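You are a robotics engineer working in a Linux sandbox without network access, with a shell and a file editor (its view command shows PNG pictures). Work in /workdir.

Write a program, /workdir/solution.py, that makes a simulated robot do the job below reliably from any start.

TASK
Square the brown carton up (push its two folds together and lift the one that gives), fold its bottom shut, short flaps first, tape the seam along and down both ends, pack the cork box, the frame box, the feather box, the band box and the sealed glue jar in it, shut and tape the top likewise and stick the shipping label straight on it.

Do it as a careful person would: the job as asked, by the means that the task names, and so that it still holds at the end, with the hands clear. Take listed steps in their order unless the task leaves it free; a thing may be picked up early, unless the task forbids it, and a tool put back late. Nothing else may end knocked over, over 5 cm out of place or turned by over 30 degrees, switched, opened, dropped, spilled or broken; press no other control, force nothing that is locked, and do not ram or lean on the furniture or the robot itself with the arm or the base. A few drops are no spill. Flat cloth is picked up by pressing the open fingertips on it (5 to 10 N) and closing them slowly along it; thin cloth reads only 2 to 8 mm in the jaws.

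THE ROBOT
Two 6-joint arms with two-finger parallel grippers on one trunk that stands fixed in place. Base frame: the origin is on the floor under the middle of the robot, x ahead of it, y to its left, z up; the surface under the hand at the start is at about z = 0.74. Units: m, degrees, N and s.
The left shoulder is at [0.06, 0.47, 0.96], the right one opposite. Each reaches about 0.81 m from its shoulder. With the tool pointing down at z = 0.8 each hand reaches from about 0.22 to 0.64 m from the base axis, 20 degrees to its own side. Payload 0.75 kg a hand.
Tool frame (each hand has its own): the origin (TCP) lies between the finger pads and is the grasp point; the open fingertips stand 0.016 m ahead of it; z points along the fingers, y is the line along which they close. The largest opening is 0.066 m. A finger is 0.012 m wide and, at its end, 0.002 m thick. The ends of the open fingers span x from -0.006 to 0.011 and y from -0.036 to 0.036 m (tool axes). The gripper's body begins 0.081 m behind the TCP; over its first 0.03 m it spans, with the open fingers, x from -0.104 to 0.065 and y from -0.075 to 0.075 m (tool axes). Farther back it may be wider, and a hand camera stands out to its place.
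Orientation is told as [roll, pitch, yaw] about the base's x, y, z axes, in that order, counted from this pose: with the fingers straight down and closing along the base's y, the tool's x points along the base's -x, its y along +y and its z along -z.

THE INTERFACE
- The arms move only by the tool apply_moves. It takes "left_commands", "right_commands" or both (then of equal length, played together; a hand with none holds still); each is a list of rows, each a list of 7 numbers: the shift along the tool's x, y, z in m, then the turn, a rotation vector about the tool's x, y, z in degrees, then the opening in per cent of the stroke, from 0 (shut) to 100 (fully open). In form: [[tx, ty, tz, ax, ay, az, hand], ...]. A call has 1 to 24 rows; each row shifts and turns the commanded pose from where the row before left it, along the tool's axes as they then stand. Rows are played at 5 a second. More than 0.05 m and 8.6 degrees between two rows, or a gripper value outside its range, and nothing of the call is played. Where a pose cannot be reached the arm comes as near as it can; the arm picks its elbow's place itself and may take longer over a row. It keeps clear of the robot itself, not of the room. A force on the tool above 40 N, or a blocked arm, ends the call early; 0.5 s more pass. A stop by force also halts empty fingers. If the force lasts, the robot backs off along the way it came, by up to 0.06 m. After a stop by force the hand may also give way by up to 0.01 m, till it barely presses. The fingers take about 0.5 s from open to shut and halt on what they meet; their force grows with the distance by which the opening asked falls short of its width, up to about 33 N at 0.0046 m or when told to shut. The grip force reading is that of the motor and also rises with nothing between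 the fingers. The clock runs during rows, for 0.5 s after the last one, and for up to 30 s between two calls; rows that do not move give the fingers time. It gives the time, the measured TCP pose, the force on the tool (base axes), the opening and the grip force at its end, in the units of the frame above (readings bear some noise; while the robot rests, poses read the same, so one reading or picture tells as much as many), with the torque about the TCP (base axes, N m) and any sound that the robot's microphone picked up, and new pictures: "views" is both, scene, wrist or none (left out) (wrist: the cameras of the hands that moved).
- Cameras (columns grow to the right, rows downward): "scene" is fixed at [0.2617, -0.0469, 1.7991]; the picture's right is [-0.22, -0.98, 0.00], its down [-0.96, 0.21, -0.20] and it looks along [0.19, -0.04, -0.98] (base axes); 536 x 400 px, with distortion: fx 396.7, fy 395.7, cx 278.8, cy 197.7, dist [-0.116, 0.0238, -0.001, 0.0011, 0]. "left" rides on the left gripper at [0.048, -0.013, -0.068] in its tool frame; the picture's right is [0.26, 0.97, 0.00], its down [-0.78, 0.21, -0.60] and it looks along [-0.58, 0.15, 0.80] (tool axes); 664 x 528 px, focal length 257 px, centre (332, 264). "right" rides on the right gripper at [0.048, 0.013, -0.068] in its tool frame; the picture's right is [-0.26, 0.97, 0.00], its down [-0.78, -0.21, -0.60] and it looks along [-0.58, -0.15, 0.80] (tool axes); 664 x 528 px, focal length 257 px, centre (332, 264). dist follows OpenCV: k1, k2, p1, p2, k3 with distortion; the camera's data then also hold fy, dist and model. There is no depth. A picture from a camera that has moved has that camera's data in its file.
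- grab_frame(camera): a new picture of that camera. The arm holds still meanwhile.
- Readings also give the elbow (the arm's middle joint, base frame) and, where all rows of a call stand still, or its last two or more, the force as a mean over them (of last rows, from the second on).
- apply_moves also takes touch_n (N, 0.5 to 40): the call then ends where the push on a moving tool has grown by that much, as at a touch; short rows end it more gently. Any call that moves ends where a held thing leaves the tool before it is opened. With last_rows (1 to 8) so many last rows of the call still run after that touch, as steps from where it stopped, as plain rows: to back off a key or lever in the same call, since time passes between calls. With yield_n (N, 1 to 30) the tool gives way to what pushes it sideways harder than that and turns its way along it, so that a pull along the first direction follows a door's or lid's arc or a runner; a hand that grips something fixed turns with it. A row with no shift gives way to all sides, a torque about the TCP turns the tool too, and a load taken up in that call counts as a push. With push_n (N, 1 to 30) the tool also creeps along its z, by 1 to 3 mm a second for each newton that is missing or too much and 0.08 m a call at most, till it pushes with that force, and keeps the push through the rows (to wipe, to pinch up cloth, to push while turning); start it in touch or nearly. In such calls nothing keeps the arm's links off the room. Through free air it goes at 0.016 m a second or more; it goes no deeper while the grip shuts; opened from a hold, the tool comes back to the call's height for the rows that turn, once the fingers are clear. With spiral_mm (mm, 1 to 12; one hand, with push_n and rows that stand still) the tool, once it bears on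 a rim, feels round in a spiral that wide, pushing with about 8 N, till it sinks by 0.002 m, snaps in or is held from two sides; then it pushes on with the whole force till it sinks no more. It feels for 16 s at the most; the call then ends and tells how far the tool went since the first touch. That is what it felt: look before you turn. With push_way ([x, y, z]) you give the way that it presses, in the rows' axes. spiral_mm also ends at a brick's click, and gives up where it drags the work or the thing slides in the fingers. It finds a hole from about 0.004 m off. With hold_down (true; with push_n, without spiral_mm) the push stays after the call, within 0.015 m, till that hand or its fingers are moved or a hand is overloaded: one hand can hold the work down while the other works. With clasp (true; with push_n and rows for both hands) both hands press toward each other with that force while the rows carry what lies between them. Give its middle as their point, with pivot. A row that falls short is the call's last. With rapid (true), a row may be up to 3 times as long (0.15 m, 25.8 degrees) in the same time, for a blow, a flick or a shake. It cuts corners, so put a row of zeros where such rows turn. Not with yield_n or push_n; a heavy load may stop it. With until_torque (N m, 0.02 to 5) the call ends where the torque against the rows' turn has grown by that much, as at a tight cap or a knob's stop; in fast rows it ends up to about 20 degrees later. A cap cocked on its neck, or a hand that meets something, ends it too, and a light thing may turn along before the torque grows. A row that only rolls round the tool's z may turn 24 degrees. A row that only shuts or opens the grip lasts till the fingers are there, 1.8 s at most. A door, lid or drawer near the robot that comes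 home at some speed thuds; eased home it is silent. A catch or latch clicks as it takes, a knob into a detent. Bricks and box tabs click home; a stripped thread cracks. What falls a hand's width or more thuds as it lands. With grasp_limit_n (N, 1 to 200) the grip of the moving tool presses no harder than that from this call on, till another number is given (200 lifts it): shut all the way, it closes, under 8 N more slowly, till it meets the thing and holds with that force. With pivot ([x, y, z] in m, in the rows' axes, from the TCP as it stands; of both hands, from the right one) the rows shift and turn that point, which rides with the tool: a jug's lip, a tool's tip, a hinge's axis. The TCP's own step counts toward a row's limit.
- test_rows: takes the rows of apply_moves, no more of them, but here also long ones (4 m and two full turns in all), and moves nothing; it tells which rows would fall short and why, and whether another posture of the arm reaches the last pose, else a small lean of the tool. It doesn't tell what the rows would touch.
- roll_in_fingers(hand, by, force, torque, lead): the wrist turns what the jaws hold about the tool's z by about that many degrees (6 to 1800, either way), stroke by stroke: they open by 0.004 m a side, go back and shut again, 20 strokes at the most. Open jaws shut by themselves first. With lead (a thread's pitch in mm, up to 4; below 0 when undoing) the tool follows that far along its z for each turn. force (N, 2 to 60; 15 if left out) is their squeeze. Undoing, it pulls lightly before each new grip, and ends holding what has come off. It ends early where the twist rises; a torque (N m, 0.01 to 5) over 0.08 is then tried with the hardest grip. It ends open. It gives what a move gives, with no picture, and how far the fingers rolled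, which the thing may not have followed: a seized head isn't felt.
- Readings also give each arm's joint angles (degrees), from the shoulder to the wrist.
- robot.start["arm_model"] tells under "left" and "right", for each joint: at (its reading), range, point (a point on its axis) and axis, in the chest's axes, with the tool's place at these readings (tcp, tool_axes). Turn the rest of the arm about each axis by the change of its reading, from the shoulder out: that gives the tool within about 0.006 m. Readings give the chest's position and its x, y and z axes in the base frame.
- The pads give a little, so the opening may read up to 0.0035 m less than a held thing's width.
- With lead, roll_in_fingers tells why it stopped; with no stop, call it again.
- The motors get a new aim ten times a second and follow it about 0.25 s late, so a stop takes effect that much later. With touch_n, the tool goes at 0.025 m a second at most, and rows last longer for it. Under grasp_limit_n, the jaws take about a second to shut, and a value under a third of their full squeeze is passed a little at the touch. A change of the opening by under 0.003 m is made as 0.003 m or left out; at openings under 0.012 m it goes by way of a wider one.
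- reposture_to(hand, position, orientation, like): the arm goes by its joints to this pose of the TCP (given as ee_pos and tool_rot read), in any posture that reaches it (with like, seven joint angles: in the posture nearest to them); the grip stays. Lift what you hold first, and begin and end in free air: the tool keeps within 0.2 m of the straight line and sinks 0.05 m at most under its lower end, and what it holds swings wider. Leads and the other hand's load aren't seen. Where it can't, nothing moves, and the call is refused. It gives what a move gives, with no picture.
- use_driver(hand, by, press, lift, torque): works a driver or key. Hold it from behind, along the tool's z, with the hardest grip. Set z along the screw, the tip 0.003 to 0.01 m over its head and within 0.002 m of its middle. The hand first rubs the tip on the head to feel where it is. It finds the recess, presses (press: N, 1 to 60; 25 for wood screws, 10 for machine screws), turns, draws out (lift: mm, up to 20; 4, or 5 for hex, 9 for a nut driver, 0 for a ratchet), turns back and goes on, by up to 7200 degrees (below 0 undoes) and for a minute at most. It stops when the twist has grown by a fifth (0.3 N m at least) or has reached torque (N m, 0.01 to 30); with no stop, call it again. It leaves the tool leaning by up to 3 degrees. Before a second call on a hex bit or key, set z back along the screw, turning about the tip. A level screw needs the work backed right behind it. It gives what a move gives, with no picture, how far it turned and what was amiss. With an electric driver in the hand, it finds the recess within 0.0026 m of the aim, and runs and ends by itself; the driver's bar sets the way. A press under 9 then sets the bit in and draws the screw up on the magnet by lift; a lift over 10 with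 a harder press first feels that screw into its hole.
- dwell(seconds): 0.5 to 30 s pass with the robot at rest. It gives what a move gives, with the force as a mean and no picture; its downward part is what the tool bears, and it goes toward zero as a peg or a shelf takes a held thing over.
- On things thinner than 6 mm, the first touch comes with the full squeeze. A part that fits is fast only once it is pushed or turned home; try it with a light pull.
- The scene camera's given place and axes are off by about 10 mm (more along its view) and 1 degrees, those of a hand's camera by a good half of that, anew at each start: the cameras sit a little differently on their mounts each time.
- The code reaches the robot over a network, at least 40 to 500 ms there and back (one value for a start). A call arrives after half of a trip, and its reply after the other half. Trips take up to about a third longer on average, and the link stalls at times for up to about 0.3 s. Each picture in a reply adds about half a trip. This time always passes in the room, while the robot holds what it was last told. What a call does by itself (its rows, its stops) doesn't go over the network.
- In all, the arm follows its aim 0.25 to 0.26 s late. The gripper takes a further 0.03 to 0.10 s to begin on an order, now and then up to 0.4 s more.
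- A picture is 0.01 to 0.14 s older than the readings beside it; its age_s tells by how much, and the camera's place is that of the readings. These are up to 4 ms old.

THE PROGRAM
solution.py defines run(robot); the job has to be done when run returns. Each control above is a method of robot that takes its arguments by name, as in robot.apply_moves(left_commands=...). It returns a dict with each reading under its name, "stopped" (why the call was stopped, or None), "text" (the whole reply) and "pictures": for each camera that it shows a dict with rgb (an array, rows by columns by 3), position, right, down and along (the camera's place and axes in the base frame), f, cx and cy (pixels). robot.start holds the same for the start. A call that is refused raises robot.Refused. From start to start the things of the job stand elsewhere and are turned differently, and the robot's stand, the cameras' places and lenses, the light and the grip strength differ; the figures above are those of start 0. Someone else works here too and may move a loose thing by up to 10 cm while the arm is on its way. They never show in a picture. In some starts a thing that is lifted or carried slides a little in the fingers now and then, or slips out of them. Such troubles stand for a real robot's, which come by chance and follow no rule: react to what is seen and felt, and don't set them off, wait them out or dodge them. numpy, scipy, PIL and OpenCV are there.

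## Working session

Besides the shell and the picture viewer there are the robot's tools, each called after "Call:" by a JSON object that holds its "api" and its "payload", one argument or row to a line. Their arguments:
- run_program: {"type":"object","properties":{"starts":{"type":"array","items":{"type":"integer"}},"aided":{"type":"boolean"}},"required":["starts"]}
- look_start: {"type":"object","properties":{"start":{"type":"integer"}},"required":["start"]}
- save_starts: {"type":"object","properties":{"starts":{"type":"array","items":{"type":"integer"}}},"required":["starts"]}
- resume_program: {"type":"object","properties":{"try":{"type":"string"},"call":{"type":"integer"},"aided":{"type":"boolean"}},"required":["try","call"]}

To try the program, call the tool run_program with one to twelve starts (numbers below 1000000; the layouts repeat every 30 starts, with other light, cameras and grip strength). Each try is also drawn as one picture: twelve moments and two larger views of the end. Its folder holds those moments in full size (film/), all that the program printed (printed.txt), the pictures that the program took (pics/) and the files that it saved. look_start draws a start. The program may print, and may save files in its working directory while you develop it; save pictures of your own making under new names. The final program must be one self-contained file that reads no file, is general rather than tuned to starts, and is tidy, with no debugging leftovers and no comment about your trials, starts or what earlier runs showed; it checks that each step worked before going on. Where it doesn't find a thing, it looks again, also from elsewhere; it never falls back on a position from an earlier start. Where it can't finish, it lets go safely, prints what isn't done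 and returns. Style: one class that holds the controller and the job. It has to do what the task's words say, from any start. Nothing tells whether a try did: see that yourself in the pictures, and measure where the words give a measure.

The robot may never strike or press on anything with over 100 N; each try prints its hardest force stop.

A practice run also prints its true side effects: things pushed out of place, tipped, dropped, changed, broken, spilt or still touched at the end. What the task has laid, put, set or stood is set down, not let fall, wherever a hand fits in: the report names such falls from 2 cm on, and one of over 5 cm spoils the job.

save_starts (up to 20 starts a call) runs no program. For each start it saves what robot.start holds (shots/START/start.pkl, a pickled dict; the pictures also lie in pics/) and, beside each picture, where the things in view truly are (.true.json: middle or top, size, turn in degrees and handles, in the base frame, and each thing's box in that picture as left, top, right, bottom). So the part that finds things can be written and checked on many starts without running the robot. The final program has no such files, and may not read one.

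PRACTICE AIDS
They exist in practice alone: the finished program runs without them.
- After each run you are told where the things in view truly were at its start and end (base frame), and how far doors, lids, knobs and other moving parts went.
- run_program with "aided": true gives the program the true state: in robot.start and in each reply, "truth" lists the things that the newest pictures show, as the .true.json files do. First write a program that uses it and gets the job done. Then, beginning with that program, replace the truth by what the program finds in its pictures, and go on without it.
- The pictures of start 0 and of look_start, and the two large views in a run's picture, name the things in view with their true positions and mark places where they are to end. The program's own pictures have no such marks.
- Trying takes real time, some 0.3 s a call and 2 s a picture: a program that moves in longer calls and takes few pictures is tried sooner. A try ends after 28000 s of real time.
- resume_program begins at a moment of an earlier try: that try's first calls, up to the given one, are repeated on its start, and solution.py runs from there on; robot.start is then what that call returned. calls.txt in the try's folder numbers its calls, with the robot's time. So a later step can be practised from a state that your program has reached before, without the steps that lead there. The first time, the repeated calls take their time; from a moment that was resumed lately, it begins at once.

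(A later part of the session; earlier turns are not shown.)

```bash
cd /workdir && cat src/74_shut.py
```

```text
    # ------------------------------------------------------------------ folding an end shut

    def on_flap(self, k, fold, radius, attitude, along=0.0, beside=0.0):
        """Fingertips on the outside of a flap; the attitude is in the carton's frame."""
        spot = apply(flap_frame(self.bends[0], k, fold), (along, -BOARD / 2, radius))
        return self.place[CARTON] @ tip_at(spot, attitude, beside)

    def fold_short_flap(self, hand, opening):
        """Folds a short flap in and pinches it to its wall, so that it springs back no higher than level.

        The other hand holds its long flap; pushing close to that one keeps the walls from racking.
        """
        def at(inward, height, lean, tilt, roll):
            spot = np.interp(inward, (0.027, 0.052), (0.065, 0.08 * sin(lean))), inward, height
            attitude = turn(X, max(tilt, 3 + 100 * min(height, 0.06))) @ turn(Y, 180 - lean) @ turn(Z, roll)
            return self.flap(k, 0) @ tip_at(spot, attitude, cos(roll) * STROKE / 2 * Y)

        def path(*hold):
            arc = [(0.06 * sin(fold), 0.06 * cos(fold)) for fold in range(-15, 61, 5)]
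            down = np.linspace((0.052, 0.03), (0.048, -0.03 + 0.03 * sin(hold[1])), 10)
            return [at(*place, *hold) for place in ((-0.018, 0.1), (-0.017, 0.085), (-0.016, 0.07), *arc, *down)]

        k, other = SHORT_FLAP[hand], OTHER[hand]
        self.park(hand)
        self.take_flap(other, self.flap_grasp(other, 0.06, self.place[CARTON], []), STANDING)
        before, self.bends[1 + k] = self.bends[1 + k], 120
        hold = self.best(hand, itertools.product((20, 12, 28), (0, 7, 14), (0, 180)), lambda *hold: path(*hold)[::4],
                         lambda lean, tilt, roll: 0.3 * tilt, opening=STROKE)
        self.bends[1 + k] = before
        self.move(hand, path(*hold)[0], STROKE)
        self.see(CARTON, ('scene', hand), STANDING)
        *way, deep = path(*hold)
        self.play({hand: way[:13]})
        self.trace('short')
        self.play({hand: [*way[13:], deep]})
        for gap in np.linspace(STROKE, opening, 4)[1:]:
            self.opening[hand] = gap
            self.go(hand, deep @ shift(cos(hold[2]) * (gap / 2 - 0.018) * Y), 0.003)
        self.wait(5)
        self.trace('pinch')
        self.opening[hand] = 0.05
        self.play({hand: [*line(self.goal(hand), deep, 0.008), *way[:-10:-1], way[-15], at(0.008, 0.08, *hold)]})
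        self.bends[1 + k] = 90
        self.leave_flap(other)
        self.see_fold(k, self.look('scene', *HANDS))
        if self.bends[1 + k] < 85:
            self.see_fold(k, self.view_ends())

    def see_fold(self, k, views):
        """Finds how far a short flap is folded: where its rim lies on the sharpest contrast."""
        self.find(CARTON, views, STANDING)
        half = WIDTH / 2 - 0.002
        rim = np.vstack([np.linspace((-half, -BOARD / 2, FLAP), (half, -BOARD / 2, FLAP), 40),
                         *(np.linspace((x, -BOARD / 2, 0.025), (x, -BOARD / 2, FLAP), 14) for x in (-half, half))])
        outward = 0.002 * np.repeat([Z, -X, X], [40, 14, 14], axis=0)
        screens = np.delete(self.place[CARTON] @ self.body(CARTON), 3 * k + 1, 0)
        scores = np.zeros(116)
        for view in views:
            card = tinted(view, 'card')
            for fold in range(len(scores)):
                points = apply(self.flap(k, fold), [rim - outward, rim + outward])
                pixels = project(view, points)
                inside, outside = sample(view['rgb'], pixels).astype(float)
                contrast = np.minimum(norm(inside - outside) / (0.2 * norm(inside) + 8), 1) * sample(card, pixels)[0]
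                scores[fold] += (contrast - 0.2)[in_sight(view, points[0], screens)].sum()
        scores = np.convolve(scores, np.hanning(9) / 4, 'same')
        self.bends[1 + k] = scores.argmax() if scores.max() > 8 else 0
        self.trace('fold %d score %d k%d' % (self.bends[1 + k], scores.max(), k))

    def view_ends(self):
        """Views of the standing carton from above and from both its ends."""
        for hand, side in SIDE.items():
            self.aim_camera(hand, apply(self.place[CARTON], (side * END, 0, 0.03)), WORK_YAW - 90 - 90 * side, 40)
        return self.look('scene', *HANDS)

    def see_long_flaps(self):
        """Finds how the long flaps stand; one that leans in shows less of its outline, so it has to fit better."""
        views = self.view_ends()
        self.find(CARTON, views, STANDING)
        for k in (1, 3, 1):
            fits = []
            for fold in (self.bends[k], -30, 0, 25, 50):
                self.bends[k] = fold
                fits.append(self.fit(CARTON, views, self.place[CARTON], STANDING))
            _, self.place[CARTON], self.bends = max(fits, key=lambda found: found[0] - 0.0009 * found[2][k])

    def clear_long_flaps(self):
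        """Bends long flaps that lean inward out of the way again."""
        if self.bends[[1, 3]].max() > -2:
            pose = self.place[CARTON]
            grasps = {}
            for hand in (RIGHT, LEFT):
                grasps[hand] = self.flap_grasp(hand, 0.07, pose, [(90, 0), (90, -25), (90, -50)])
                self.take_flap(hand, grasps[hand], STANDING)
            self.spread_flaps(pose, grasps, -50)
            self.set_down(pose, grasps[RIGHT])

    def fold_short_flaps(self):
        """Folds the short flaps till they stay level: any higher, they wedge under the long ones."""
        self.see(CARTON, ('scene', RIGHT), STANDING)
        for opening, hand in itertools.product((0.02, 0.017, 0.014), HANDS):
            if self.bends[1 + SHORT_FLAP[hand]] < 85:
                self.shift_carton()
                self.clear_long_flaps()
                self.fold_short_flap(hand, opening)
        if self.bends[[2, 4]].min() < 80:
            raise RuntimeError('the short flaps do not stay down')

    def fold_long_flaps(self):
        """Each hand folds a long flap while the other one steadies the carton; the left one then holds both down."""
        def left(fold, radius, along, side, outer=0):
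            attitude = pointing(180, 57, 90 - 90 * side)
            return self.on_flap(0, fold, radius, attitude, along, outer * side * STROKE / 2 * Y)

        def right(side, slope):
            places = [(fold, np.interp(fold, (30, 90), (0.062, 0.052))) for fold in np.linspace(near, 90, 24)]
            return [self.on_flap(2, *place, pointing(-90, slope, 90 * side), 0, side * STROKE / 2 * Y)
                    for place in ((near + 10, 0.1), *places)]

        for _ in range(4):
            self.shift_carton()
            far, near = self.bends[1], self.bends[3] - 20
            side, = self.best(LEFT, zip((1, -1)),
                              lambda side: [left(far, 0.1, 0.035, side), left(90, 0.044, 0.055, side, 1)],
                              skip=(CARTON, RIGHT))
            hold = self.best(RIGHT, itertools.product((1, -1), (52, 56, 60, 64)), right,
                             lambda side, slope: 0.3 * slope, skip=(CARTON, LEFT), enough=8)
            self.move(RIGHT, right(*hold)[0], STROKE)
            self.move(LEFT, left(far, 0.1, 0.035, side), 0.045)
            if self.see(CARTON, spread=STANDING) < 0.01:
                break
        _, *arc = right(*hold)
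        self.go(RIGHT, arc[0], 0.01)
        self.go(LEFT, left(self.bends[1], 0.05, 0.01, side), 0.015)
        self.go(LEFT, left(0, 0.03, 0.005, side), 0.006)
        self.grip(LEFT, 0)
        self.bends[[2, 4]] = 79  # If the long flap jams, the short ones have to go lower.
        self.play({RIGHT: arc})
        self.press(RIGHT, -10 * Z - 3 * self.place[CARTON][:3, 1])
        self.trace('near')
        if self.lag(RIGHT)[2] > 0.01:
            raise RuntimeError('the near long flap does not go down')
        self.grip(LEFT, 0.026)
        self.go(LEFT, left(0, 0.05, 0.055, side), 0.015)
        self.opening[LEFT] = STROKE
        self.go(LEFT, left(-5, 0.062, 0.055, side, 1), 0.01)
        self.play({LEFT: [left(fold, np.interp(fold, (40, 90), (0.062, 0.044)), 0.055, side, 1)
                          for fold in np.linspace(-5, 90, 22)]})
        self.press(LEFT, -18 * Z)
        self.press(RIGHT, 0 * Z)
        self.go_by(RIGHT, 0.05 * (Z + self.place[CARTON][:3, 1]))
        ajar, self.bends[1:5] = self.bends.copy(), 90
        if self.lag(LEFT)[2] > 0.008 or self.see(CARTON) > 0.025:
            self.bends = ajar
            raise RuntimeError('the far long flap does not go down')

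    # ------------------------------------------------------------------ taping

    def gun_twist(self, pose, limit):
        """The least turn of the lying gun about its handle with which the right wrist can hold it."""
        def twisted(angle):
            return shift(GUN_GRASP[:3, 3]) @ turn(Z, angle) @ shift(-GUN_GRASP[:3, 3])

        def path(angle):
            return [raised(pose @ twisted(angle) @ GUN_GRASP, height) for height in (0, 0.04, 0.08)]

        return twisted(*self.best(RIGHT, zip(range(-limit, limit + 1, 3)), path, lambda angle: 0.6 * abs(angle),
                                  opening=STROKE, skip=(GUN, TABLE), enough=limit - 4))

    def fetch_gun(self):
        """Lifts a fallen gun lightly by the end of its handle, so that it hangs, and lays it down right side up."""
        def lifting(lean, slope, roll):
            level = pointing(bearing(here[:3, 0]), 90, roll)
            grasp = (shift(apply(here, HANDLE_END) - 0.003 * Z) @ turn(here[:3, 0], lean)
                     @ pointing(bearing(here[:3, 0]), slope, roll))
            return [grasp, raised(grasp, 0.1), shift((0.46, -0.44, self.table + 0.32)) @ level]

        def laying(angle):
            point = apply(target @ shift(NOSE) @ turn(Y, angle), HANDLE_END - NOSE)
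            return shift(point) @ pointing(GUN_YAW, 80, hold[2] + 180 * (here[2, 2] < 0))

        here, target = self.place[GUN], shift((*GUN_SPOT, self.table + RESTING[GUN])) @ turn(Z, GUN_YAW)
        hold = self.best(RIGHT, itertools.product(range(-30, 31, 10), range(45, 136, 15), (0, 180)), lifting,
                         lambda lean, slope, roll: 0.3 * abs(lean) + 0.05 * abs(slope - 80),
                         opening=STROKE, skip=[GUN])
        grasp, *way = lifting(*hold)
        if not self.pick(RIGHT, GUN, np.linalg.solve(here, grasp), 0.022 + 0.0003 * abs(hold[0]), 8):
            return
        for pose in way:
            self.go(RIGHT, pose, 0.012, 4)
        self.held[RIGHT] = GUN, axes(Z, way[-1][:3, :3].T @ here[:3, 1]) @ turn(Y, -90) @ shift(-HANDLE_END)
        self.trace('hang', GUN)
        self.move(RIGHT, raised(laying(90), 0.04))
        self.go(RIGHT, laying(90), 0.008)
        self.play({RIGHT: [laying(angle) for angle in np.linspace(88, 0, 40)]})
        self.let_go(RIGHT)
        self.place[GUN] = target
        self.go_by(RIGHT, 0.1 * Z)
        self.see(GUN, ('scene', RIGHT))

    def ready_gun(self):
        """Sees to it that the gun lies as the right hand can take it."""
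        for _ in range(4):
            grasps = self.place[GUN] @ shift(GUN_GRASP[:3, 3]) @ turn(Z, np.arange(-12, 13, 3)) @ pointing(0, 50, 180)
            if GUN not in self.fallen or self.margins(RIGHT, grasps, (GUN, TABLE)).max() > 3:
                return
            self.fetch_gun()
        raise RuntimeError('the tape gun lies out of reach')

    def take_gun(self):
        """Takes the gun up with its nose on the table at first: held level, its weight twists it in the fingers."""
        def rise(swing, drag):
            poses = [lying @ shift(NOSE - drag * part * X) @ turn(Z, swing * part) @ turn(Y, 40 * part)
                     @ shift(-NOSE) @ GUN_GRASP for part in np.linspace(0, 1, 14)]
            return poses + line(poses[-1], raised(poses[-1], 0.05), count=5)

        for _ in range(5):
            if self.pick(RIGHT, GUN, self.gun_twist(self.place[GUN], 12) @ GUN_GRASP, 0.022, 200):
                break
        else:
            raise RuntimeError('the tape gun cannot be picked up')
        if self.gun_rest is None:
            self.gun_rest = self.place[GUN]
        self.fallen.pop(GUN, None)
        self.held[RIGHT] = GUN, np.linalg.inv(GUN_GRASP)
        lying = self.goal(RIGHT) @ np.linalg.inv(GUN_GRASP)
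        way = self.best(RIGHT, itertools.product((0, 12, -12, 24, -24), (0.04, 0.1)), lambda *way: rise(*way)[3:],
                        lambda swing, drag: 0.1 * abs(swing) + 30 * drag, skip=[TABLE])
        self.play({RIGHT: rise(*way)})

    def put_gun_back(self):
        """Lays the gun where it was; if it droops in the fingers, the table levels it."""
        pose = self.gun_rest @ self.gun_twist(self.gun_rest, 18)
        self.move(RIGHT, raised(pose @ GUN_GRASP, 0.1))
        self.check_grip(RIGHT, 'scene', RIGHT)
        slid = (np.linalg.inv(self.held[RIGHT][1]) - GUN_GRASP)[:3, 3]
        self.held[RIGHT] = GUN, np.linalg.inv(shift(slid) @ GUN_GRASP)
        self.lower(RIGHT, pose)
        self.gun_rest = None

    def roller_at(self, along, height, lean):
        """The tool pose that has the roller over the seam, at a height above the shut end."""
        gun = shift((along, 0, FACE + height)) @ turn(Y, 90 + lean) @ turn(X, -90)
        return self.holding_at(RIGHT, self.place[CARTON] @ gun)

    def hold_top(self, along, across, azimuths, opening=0.0, slopes=(45, 55)):
        """The left hand bears on the shut carton, pointing the first of some ways if it can."""
        def pose(azimuth, slope):
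            return self.place[CARTON] @ tip_at((along, across, FACE), pointing(azimuth, slope))

        target = pose(*self.best(LEFT, itertools.product(azimuths, slopes), lambda *hold: [pose(*hold)],
                                 lambda azimuth, slope: 0.2 * (abs(azimuth - azimuths[0]) + slope), opening=opening))
        self.move(LEFT, raised(target, 0.025 + opening / 2), opening)
        self.go(LEFT, target, 0.005)
        self.press(LEFT, -20 * Z)

    def press_tape(self, force):
        """Presses the roller on an end wall, harder till the tape is heard to take; tells whether it was."""
        self.sounds = []
        for gain in (1, 1.25, 1.5):
            if 'rip' not in self.sounds:
                self.press(RIGHT, gain * force, 10)
        return 'rip' in self.sounds

    def sight_gun(self):
        """Sees, looking along the seam, how the gun has swung in the fingers."""
        self.check_grip(RIGHT, 'scene', LEFT)
        if norm(apply(self.held[RIGHT][1], GUN_GRASP[:3, 3])) > 0.015:
            raise RuntimeError('the tape gun has slid in the fingers')

    def tape_far_end(self):
        """Starts the strip on the far end wall and rolls it up to the edge."""
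        for lean in (-5, 10, -15):
            self.move(RIGHT, self.roller_at(-ON_WALL - 0.025, 0.03, lean))
            self.sight_gun()
            self.see(CARTON)
            along = self.place[CARTON][:3, 0]
            self.touch(RIGHT, self.roller_at(-ON_WALL, -0.044, -15), along)
            self.trace('wall', GUN)
            if self.press_tape(12 * along):
                break
            self.go(RIGHT, self.roller_at(-ON_WALL - 0.025, -0.044, -15), 0.005, force=0 * Z)
        else:
            raise RuntimeError('the tape does not take on the end wall')
        self.go(RIGHT, self.roller_at(-ON_WALL, -0.002, -15), 0.003)
        self.go(RIGHT, self.roller_at(-ON_WALL, 0.004, -15), 0.0015, force=0 * Z)
        self.go(RIGHT, self.roller_at(-ON_WALL, 0.025, 0), 0.004)

    def tape_seam(self):
        """Rolls the strip along the seam; the left hand holds the flaps shut till the tape does."""
        along, across = self.place[CARTON][:3, :2].T
        self.sounds = []
        for start, push in ((-0.097, 16), (-0.08, 20)):
            if 'rip' not in self.sounds:
                self.press(RIGHT, 0 * Z, 2)
                self.go(RIGHT, self.roller_at(start, 0.024, 6), 0.004)
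                self.check_grip(RIGHT, 'scene', LEFT)
                for height in (0.02, ROLLER):
                    self.go(RIGHT, self.roller_at(start, height, 6), 0.004)
                self.press(RIGHT, -push * Z, 10)
                self.trace('top', GUN)
                self.go(RIGHT, self.roller_at(-0.04, ROLLER, 6), 0.005)
                self.trace('top', GUN)
        self.press(LEFT, 0 * Z)
        self.go_by(LEFT, 0.03 * (Z + along))
        self.go_by(LEFT, -0.2 * across)
        self.go(RIGHT, self.roller_at(0.08, ROLLER, 10), 0.006)
        self.hold_top(0, -0.066, (125, 140, 110))
        self.trace('edge')
        self.go(RIGHT, self.roller_at(0.101, ROLLER, 10), 0.003, force=-9 * Z)
        self.press(RIGHT, 0 * Z)

    def tape_near_end(self):
        """Rolls the strip down the near end wall and tips the gun to cut it."""
        along = self.place[CARTON][:3, 0]
        self.play({RIGHT: [self.roller_at(*place) for place in
                           np.linspace((0.101, ROLLER + 0.002, 10), (ON_WALL + 0.012, ROLLER + 0.005, 61), 15)]})
        for height in (-0.016, -0.024):  # Any higher, the roller catches on the wall's edge.
            self.go(RIGHT, self.roller_at(ON_WALL + 0.008, height + 0.001, 61), 0.004, force=0 * Z)
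            self.trim(RIGHT)
            self.go(RIGHT, self.roller_at(ON_WALL, height, 61), 0.003)
            self.press_tape(-10 * along)
            self.trace('near', GUN)
            self.go(RIGHT, self.roller_at(ON_WALL, -0.049, 61), 0.003)
            if self.lag(RIGHT)[2] < 0.01:
                break
        for lean in range(37, 15, -5):
            if self.sounds[-1:] != ['snap']:
                self.go(RIGHT, self.roller_at(ON_WALL, -0.049, lean), swing=3)
        self.go(RIGHT, shift(0.03 * along) @ self.goal(RIGHT), 0.015, force=0 * Z)
        self.go_by(RIGHT, 0.08 * Z)

    def lay_tape(self):
        self.tape_far_end()
        self.tape_seam()
        self.tape_near_end()
        self.strip_laid = True

    def taped_share(self, views, start, end):
        """The share of a stretch of the seam, carried on down the end walls, that is redder than the card beside it."""
        along, across = np.meshgrid(np.arange(start, end, 0.002), np.outer((0.007, 0.012, 0.034, 0.039), (1, -1)))
        spots = np.stack([np.clip(along, -END, END), across, FACE - np.maximum(np.abs(along) - END, 0)], -1)
        outward = self.place[CARTON][:3, :3] @ (Z if start * end < 0 else np.sign(end) * X)
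        points, votes = apply(self.place[CARTON], spots), [False]
        for view in views:
            seen = in_sight(view, points.reshape(-1, 3), self.obstacles([CARTON])).reshape(along.shape)
            seen &= unit(view['pose'][:3, 3] - points) @ outward > 0.35
            colours = cv2.blur(sample(hsv(view), project(view, points)), (3, 1))
            red, green, _ = np.moveaxis(cv2.cvtColor(colours, cv2.COLOR_HSV2RGB) + 0.01, -1, 0)
            redness = np.array([-colours[..., 0] / 2, np.log(red / green) / 0.09])
            votes += list((redness[:, :4] - redness[:, 4:]).mean(1).max(0)[seen.all(0)] > 1)
        return np.mean(votes)

    def inspect_tape(self):
        """Checks that the flaps stay shut and that the tape runs along the seam and down both ends."""
        views = self.view_ends()
        if not self.find(CARTON, views, STANDING):
            raise RuntimeError('the flaps do not stay shut')
        stretches = ((-END - 0.034, -END - 0.008), (-END, END), (END + 0.008, END + 0.034))
        shares = [self.taped_share(views, *stretch) for stretch in stretches]
        self.trace('tape %s %s' % (np.round(shares, 2), self.bends.round()))
        self.bends[1:5] = 90
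        if min(shares) < 0.6:
            raise RuntimeError('the tape does not run all the way')

    def seal(self):
        """Folds the long flaps down and tapes the seam."""
        if not self.strip_laid:
            self.ready_gun()
            if self.bends[[1, 3]].max() < 40 and self.bends[[2, 4]].min() < 80:
                self.fold_short_flaps()
            if self.bends[[1, 3]].min() < 40:
                self.fold_long_flaps()
            else:
                self.bends[1:5] = 90
                self.hold_top(0.055, 0, (180, 165, 150), STROKE)
            if not self.holds(GUN):
                self.take_gun()
            self.lay_tape()
            self.stand_back(LEFT)
            self.put_gun_back()
        self.strip_laid = False
        self.inspect_tape()
```

```bash
cd /workdir && cat src/40_motion.py
```

```text
class CartonPacker:
    """Drives both arms, keeps track of the things on the table and does the job."""

    def __init__(self, robot):
        self.robot = robot
        self.reply = robot.start
        self.random = np.random.default_rng(0)
        # What the calibration finds.
        self.offset = {hand: np.zeros(6) for hand in HANDS}
        self.base = {hand: np.eye(4) for hand in HANDS}
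        self.mount = {camera: np.eye(4) for camera in (*HANDS, 'scene')}
        self.gains = {camera: np.ones(3) / 255 for camera in self.mount}
        # What each arm has been told; for one that is adrift, the pose that its rows count from is only guessed.
        self.sent, self.adrift = {}, set()
        self.guess_commands()
        self.aim = {hand: self.joints(hand) for hand in HANDS}
        self.drift, self.strain, self.bias = ({hand: np.zeros(6) for hand in HANDS} for _ in range(3))
        self.force = {hand: np.zeros(3) for hand in HANDS}
        self.opening = {hand: STROKE for hand in HANDS}
        self.sounds = []
        # The room.
        self.table = 0.74
        self.edges = vec(0.15, 0.55)
        self.fixtures = [*STAND]
        self.parking = {hand: parking_pose(hand, vec(*robot.start['pictures']['scene']['position'])) for hand in HANDS}
        self.unknown = [block((0.6, 0, 0.8), (0.8, 2, 0.12)), block((0.85, 0, 0.9), (0.34, 2, 0.3))]
        self.place = {}
        self.held = {}
        self.bends = np.r_[2.0, np.zeros(8)]
        self.fallen = {}
        self.packed = []
        self.gun_rest = None
        self.rise = 0.0
        self.strip_laid = False

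    # ------------------------------------------------------------------ readings

    def read_pose(self, hand):
        pose = shift(self.reply[hand + '_ee_pos'])
        pose[:3, :3] = Rotation.from_euler('xyz', self.reply[hand + '_tool_rot'], degrees=True).as_matrix()
        return pose @ turn(Y, 180)

    def joints(self, hand):
        """True joint angles; the pose reading is finer than the joint readings wherever the two agree."""
        coarse = np.delete(np.array(self.reply[hand + '_joint angles'], float), 2)
        fine = inverse(hand, self.read_pose(hand), 1 if coarse[4] > 0 else -1)
        return (fine if np.abs(fine - coarse).max() < 1 else coarse) + self.offset[hand]

    def tool(self, hand):
        """Where the tool truly is."""
        return self.base[hand] @ forward(hand, self.joints(hand))[0]

    def goal(self, hand):
        """Where the tool is meant to be."""
        return self.base[hand] @ forward(hand, self.aim[hand])[0]

    def lag(self, hand):
        return (self.tool(hand) - self.goal(hand))[:3, 3]

    def posture(self, hand, poses, bend=None):
        return inverse(hand, np.linalg.inv(self.base[hand]) @ poses, bend or np.sign(self.aim[hand][4]))

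    def leeway(self, hand, q):
        """How far postures are from the joints' ends and from a straight elbow or wrist, roughly in degrees."""
        read = q - self.offset[hand]
        ends, bent = np.minimum(read - LIMITS[0], LIMITS[1] - read), np.minimum(np.abs(q), np.abs(read))
        rolls = 2 * sin(bent[..., 4]) * np.abs(ends[..., [3, 5]]).min(-1)
        margins = ends.min(-1), rolls, 0.7 * (bent[..., 2] - 21), 1.5 * bent[..., 4] - 7
        return np.nan_to_num(np.min(margins, 0), nan=-99)

    def gap(self, hand):
        return self.reply[hand + '_grip_width']

    # ------------------------------------------------------------------ moving

    def command(self, hand, q, force):
        """The pose to send for the joints to rest at q with a force, despite their give and their friction."""
        sag, friction = slack(hand, q)
        name, grip = self.held.get(hand, (None, None))
        lever = forward(hand, q)[0][:3, :3] @ (grip[:3, 3] if name == GUN else FINGERTIP)
        wrench = np.r_[force, np.cross(lever, force)]
        if name == GUN:
            wrench += 3 * np.r_[Z, np.cross(0.36 * lever, Z)]
            friction[1] += 0.1
        strain = jacobian(hand, q).T @ wrench / STIFFNESS + self.bias[hand]
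        travel = q - self.aim[hand] + strain - self.strain[hand]
        self.aim[hand], self.strain[hand] = q, strain
        self.drift[hand] = np.clip(self.drift[hand] + travel / 0.15, -1, 1)
        return forward(hand, q - self.offset[hand] + friction * self.drift[hand] - sag + strain)[0]

    def guess_commands(self):
        """At the start and after a stop, the robot counts its rows from poses that keep the arms where they are."""
        for hand in HANDS:
            q = self.joints(hand) - self.offset[hand]
            self.sent[hand] = forward(hand, q - slack(hand, q)[0])[0]
        self.adrift = set(HANDS)

    def play(self, paths, forces=None, **options):
        """Leads hands through poses, five a second, with `forces` as their last push or one for each pose."""
        count = max(map(len, paths.values()))
        postures = {hand: self.posture(hand, np.array([*path] + [path[-1]] * (count - len(path))))
                    for hand, path in paths.items()}
        for hand, q in postures.items():
            jump = np.abs(np.diff([self.aim[hand], *q], axis=0)).max()
            low, high = LIMITS + self.offset[hand]
            if not (((q > low - 3) & (q < high + 3)).all() and jump < 90):
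                raise RuntimeError(f'the {hand} arm cannot reach')
        pushes = {hand: (forces or {}).get(hand, self.force[hand]) for hand in paths}
        pushes = {hand: push if push.ndim > 1 else np.linspace(self.force[hand], push, count + 1)[1:]
                  for hand, push in pushes.items()}
        rows = [{hand: self.sent[hand] for hand in paths}]
        for k in range(count):
            swing = max(np.abs(postures[hand][k] - self.aim[hand]).max() for hand in paths)
            last, poses = rows[-1], {hand: self.command(hand, postures[hand][k], pushes[hand][k]) for hand in paths}
            parts = max(int(swing / 13) + 1, *(len(line(last[hand], poses[hand], 0.045, 8)) for hand in paths))
            rows += [dict(zip(paths, row)) for row in zip(*(line(last[h], poses[h], count=parts) for h in paths))]
        self.force.update({hand: push[-1] for hand, push in pushes.items()})
        self.send(rows[1:], **options)

    def send(self, rows, **options):
        """Sends poses as relative rows, in as many calls as it takes."""
        while rows:
            commands = {hand + '_commands': [] for hand in rows[0]}
            for row in rows[:24]:
                for hand, pose in row.items():
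                    step = [*between(self.sent[hand], pose), 100 * min(self.opening[hand] / STROKE, 1)]
                    commands[hand + '_commands'].append([float(value) for value in step])
                    self.sent[hand] = pose
            self.reply = self.robot.apply_moves(**commands, **options)
            self.sounds += re.findall(r'\b(?:rip|snap)\b', self.reply['text'])
            stopped, last = self.reply['stopped'], re.search(r'row (\d+)', self.reply['text'])
            played = min(int(last[1]) if last else 24, len(rows))
            if stopped:
                self.guess_commands()
                if 'held thing' not in stopped or any(map(self.has_lost, HANDS)):
                    self.forget_aims()
                    raise RuntimeError(f'a move ended early ({stopped})')
                # A flap that slides off the fingers is reported as a thing let go: carry on from there.
                onward = [line(self.sent[hand], pose, count=4) for hand, pose in rows[played - 1].items()]
                rows[played:played] = [dict(zip(rows[0], poses)) for poses in zip(*onward)]
            elif 'out of reach' in self.reply['text']:
                self.sent.update(rows[played - 1])
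                self.adrift.update(rows[0])
                self.forget_aims()
                raise RuntimeError('a pose is out of reach')
            rows = rows[played if stopped else 24:]

    def forget_aims(self):
        """Takes the arms as they stand."""
        for hand in HANDS:
            self.aim[hand], self.force[hand] = self.joints(hand), np.zeros(3)
            self.drift[hand], self.strain[hand], self.bias[hand] = np.zeros((3, 6))

    def clamped(self, hand):
        """Whether a hand that is told to shut has something between its fingers."""
        return self.opening[hand] == 0 and self.gap(hand) > 0.0006

    def has_lost(self, hand):
        name = self.held.get(hand, (None,))[0]
        return name is not None and self.gap(hand) < {LABEL: -1, CARTON: 0.0006}.get(name, 0.012)

    def go(self, hand, target, pace=0.03, swing=7.0, force=None):
        start = self.goal(hand)
        self.play({hand: eased(start, line(start, target, pace, swing))}, None if force is None else {hand: force})

    def go_by(self, hand, offset, pace=0.03):
        self.go(hand, shift(offset) @ self.goal(hand), pace)

    def go_both(self, targets, pace=0.02, swing=6.0, forces=None):
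        count = max(len(line(self.goal(hand), pose, pace, swing)) for hand, pose in targets.items())
        self.play({hand: line(self.goal(hand), pose, count=count) for hand, pose in targets.items()}, forces)

    def press(self, hand, force, rows=5):
        self.play({hand: [self.goal(hand)] * rows}, {hand: force})

    def grip(self, hand, opening, **options):
        self.opening[hand] = opening
        self.play({hand: [self.goal(hand)] * 3}, **options)

    def trim(self, *hands):
        """Makes up for what free arms stand off their aims."""
        for hand in hands:
            self.bias[hand] = np.clip(self.bias[hand] + self.aim[hand] - self.joints(hand), -2.5, 2.5)
        self.play({hand: [self.goal(hand)] * 2 for hand in hands})

    def wait(self, seconds):
        self.reply = self.robot.dwell(seconds=seconds)

    # ------------------------------------------------------------------ keeping clear

    def pose_of(self, name):
        for hand, (held, grip) in self.held.items():
            if held == name:
                return self.tool(hand) @ grip
        return self.place[name]

    def holds(self, name):
        return any(held == name for held, _ in self.held.values())

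    def parts(self, name, bends=None):
        """A thing's boxes by their colour, in its own frame."""
        if name == CARTON:
            return {'card': carton_panels(self.bends if bends is None else bends)}
        return (HELD_SHAPES if self.holds(name) else SHAPES)[name]

    def body(self, name):
        return np.concatenate(list(self.parts(name).values()))

    def obstacles(self, skip=()):
        """The boxes of all that stands in the room, the carton's last."""
        names = sorted((name for name in self.place if name not in (*skip, *self.packed)), key=CARTON.__eq__)
        return np.concatenate([self.fixtures + self.unknown, *(self.pose_of(name) @ self.body(name) for name in names)])

    def carried(self, hand, opening=None):
        """Spheres round a hand and what it holds, in the tool's frame."""
        spheres = hand_spheres(self.opening[hand] if opening is None else opening)
        if hand in self.held:
            name, grip = self.held[hand]
            points = wireframe(grip @ self.body(name))
            spheres = np.vstack([spheres, np.c_[points, np.full(len(points), 0.002)]])
        return spheres

    def gauge(self, hand, opening=None, skip=(), working=False):
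        """A function that gives, for postures, the room to each obstacle, the table, the other arm and the shoulder.

        The fingers of a working hand may touch the table and the carton.
        """
        other = OTHER[hand]
        skip = [*skip, *(name for name, _ in self.held.values())]
        boxes, carried = self.obstacles(skip), self.carried(hand, opening)
        touchable = slice(len(self.obstacles([*skip, CARTON])), -2)
        (others,), other_radii = arm_spheres(other, self.aim[other][None], self.carried(other))

        def room(q):
            centres, radii = arm_spheres(hand, q, carried)
            squares = (centres ** 2).sum(-1)[..., None] + (others ** 2).sum(-1) - 2 * centres @ others.T
            apart = (np.sqrt(np.abs(squares)) - other_radii).min(-1) + (1 if other in skip else -0.008)
            above = centres[..., 2] - self.table + (TABLE in skip)
            own = norm((centres - shoulder(hand))[..., :2]) - 0.11 + (np.arange(len(radii)) >= len(carried))
            own = np.minimum(own, distance(arm_spheres(hand, q - self.offset[hand], carried)[0], STAND)[..., 0])
            gaps = np.dstack([distance(centres, boxes), above, apart, own]) - radii[:, None]
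            gaps[:, :FINGER_SPHERES, touchable] += working
            return gaps.min(1)
        return room

    def margins(self, hand, poses, skip):
        """The margin (degrees or millimetres) with which an open hand can come down on each of many poses."""
        q = self.posture(hand, np.array([raised(poses, height) for height in np.linspace(0, 0.07, 4)]), 1)
        margins, room = np.minimum(self.leeway(hand, q).min(0), 20), self.gauge(hand, STROKE, skip, working=True)
        for k in zip(*np.nonzero(margins > 0)):
            margins[k] = min(margins[k], 1000 * room(q[(slice(None), *k)]).min())
        return margins

    def choose(self, hand, paths, costs=0.0, opening=None, skip=(), bend=1, enough=14):
        """Index and margin (degrees or millimetres) of the path that is easiest to reach and keeps clearest."""
        q = self.posture(hand, np.array(paths), bend)
        jumps = np.abs(np.diff(q, axis=1, prepend=q[:, :1])).max((1, 2))
        margins = np.where(jumps > 150, -99, np.minimum(self.leeway(hand, q).min(1), enough))
        room, checked = self.gauge(hand, opening, skip, working=True), margins <= -99
        while True:
            k = np.argmax(np.minimum(margins, 10 * margins - 45) - costs)
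            if checked[k]:
                return k, margins[k]
            margins[k], checked[k] = min(margins[k], 1000 * room(q[k]).min()), True

    def best(self, hand, options, path, cost=None, **settings):
        """The option, a tuple of arguments for `path` and `cost`, whose path suits a hand best."""
        options = list(options)
        costs = np.array([cost(*option) if cost else 0 for option in options])
        k, margin = self.choose(hand, [path(*option) for option in options], costs, **settings)
        if margin < -4:
            raise RuntimeError(f'the {hand} hand has no room to work')
        return options[k]

    def route(self, hand, end):
        """Postures through which the arm gets to `end` with room to spare."""
        start, room = self.aim[hand], self.gauge(hand)
        ends = np.array([start, end])
        tight, tools = room(ends), forward(hand, ends)[0][:, :3, 3]

        def free(a, b):
            q = np.linspace(a, b, int(np.abs((b - a) * (1, 1, 1, 0.4, 0.5, 0.4)).max() / 2) + 2)
            away = norm(forward(hand, q)[0][:, None, :3, 3] - tools)
            need = np.minimum((tight - 0.003 + 0.12 * np.maximum(away[..., None] - 0.03, 0)).min(1), 0.03)
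            return all((room(q[k::4]) > need[k::4]).all() for k in range(min(4, len(q))))

        if free(start, end):
            return [end]
        trees = [[[start]], [[end]]]
        for k in range(500):
            spread = vec(12, 10, 12, 15, 15, 20) * (0.5 + k / 100)
            via = start + (end - start) * self.random.choice([0, 0.5, 1]) + self.random.normal(size=6) * spread
            via[1] -= spread[1]
            if self.leeway(hand, via) < 4 or via[4] * start[4] < 0 or room(via[None]).min() < min(0.02, tight.min()):
                continue
            links = [next((branch + [via] for branch in tree[:1] + tree[:0:-1][:3] if free(branch[-1], via)), None)
                     for tree in trees]
            if all(links):
                return links[0][1:] + links[1][-2::-1]
            for tree, link in zip(trees, links):
                if link:
                    tree.append(link)
        raise RuntimeError(f'the {hand} arm finds no free way')

    def reposture(self, hand, q):
        """Sends an arm to a posture by its joints; its rows then count from there."""
        pose = self.command(hand, q, 0 * Z)
        angles = Rotation.from_matrix((pose @ turn(Y, 180))[:3, :3]).as_euler('xyz', degrees=True)
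        self.reply = self.robot.reposture_to(hand=hand, position=pose[:3, 3].tolist(), orientation=angles.tolist(),
                                             like=np.insert(q, 2, 0).tolist())
        self.sent[hand] = pose
        self.adrift.discard(hand)

    def travel(self, hand, end):
        """Takes an arm through free air to a posture."""
        self.bias[hand] = np.zeros(6)
        if end[4] * self.aim[hand][4] < 0:
            aloft = vec(10, -20, 95, 0, -25 * np.sign(end[4]), 0)
            self.travel(hand, aloft)
            self.reposture(hand, aloft * (1, 1, 1, 1, -1, 1))
        path, start = [], self.aim[hand]
        pace = 0.025 if hand in self.held else 0.038
        for stop in self.route(hand, end):
            poses = forward(hand, np.linspace(start, stop, 11))[0]
            steps = np.array([between(a, b) for a, b in zip(poses, poses[1:])]) * 10
            count = max(norm(steps[:, :3]).max() / pace, norm(steps[:, 3:]).max() / 7, np.abs(stop - start).max() / 12)
            poses = self.base[hand] @ forward(hand, np.linspace(start, stop, int(count) + 2))[0]
            path, start = path + eased(poses[0], poses[1:]), stop
        self.play({hand: path})
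        if hand in self.adrift:
            self.reposture(hand, end)

    def move(self, hand, target, opening=None, bend=1):
        """Takes a tool through free air to a pose."""
        end = self.posture(hand, target, bend)
        if self.leeway(hand, end) < -3:
            raise RuntimeError(f'the {hand} arm cannot reach')
        if opening is not None:
            self.opening[hand] = opening
        self.travel(hand, end)

    def park(self, *hands):
        for hand in hands:
            if norm(between(self.goal(hand), self.parking[hand])) > 0.01:
                self.move(hand, self.parking[hand])

    def withdraw(self, hand):
        """Draws a hand away from whatever it is close to, along the clearest way."""
        if self.force[hand].any():
            self.press(hand, 0 * Z)
        room = self.gauge(hand)
        for _ in range(4):
            if room(self.aim[hand][None]).min() > 0.015:
                return
            tool, options = self.goal(hand), []
            slants = [unit(heading(azimuth) + rise * Z) for azimuth in range(0, 360, 30) for rise in (0.1, 1)]
            for way in (Z, -tool[:3, 2], *slants):
                path = line(tool, shift(0.05 * way) @ tool, 0.008)
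                q = self.posture(hand, np.array(path))
                if self.leeway(hand, q).min() > min(self.leeway(hand, self.aim[hand]), 3) - 1:
                    options.append((np.minimum(room(q).min(1), 0.02).mean() + 0.006 * way[2], path))
            if options:
                self.play({hand: max(options, key=first)[1]})

    def stand_back(self, *hands):
        for hand in hands:
            self.withdraw(hand)
        self.park(*hands)
```

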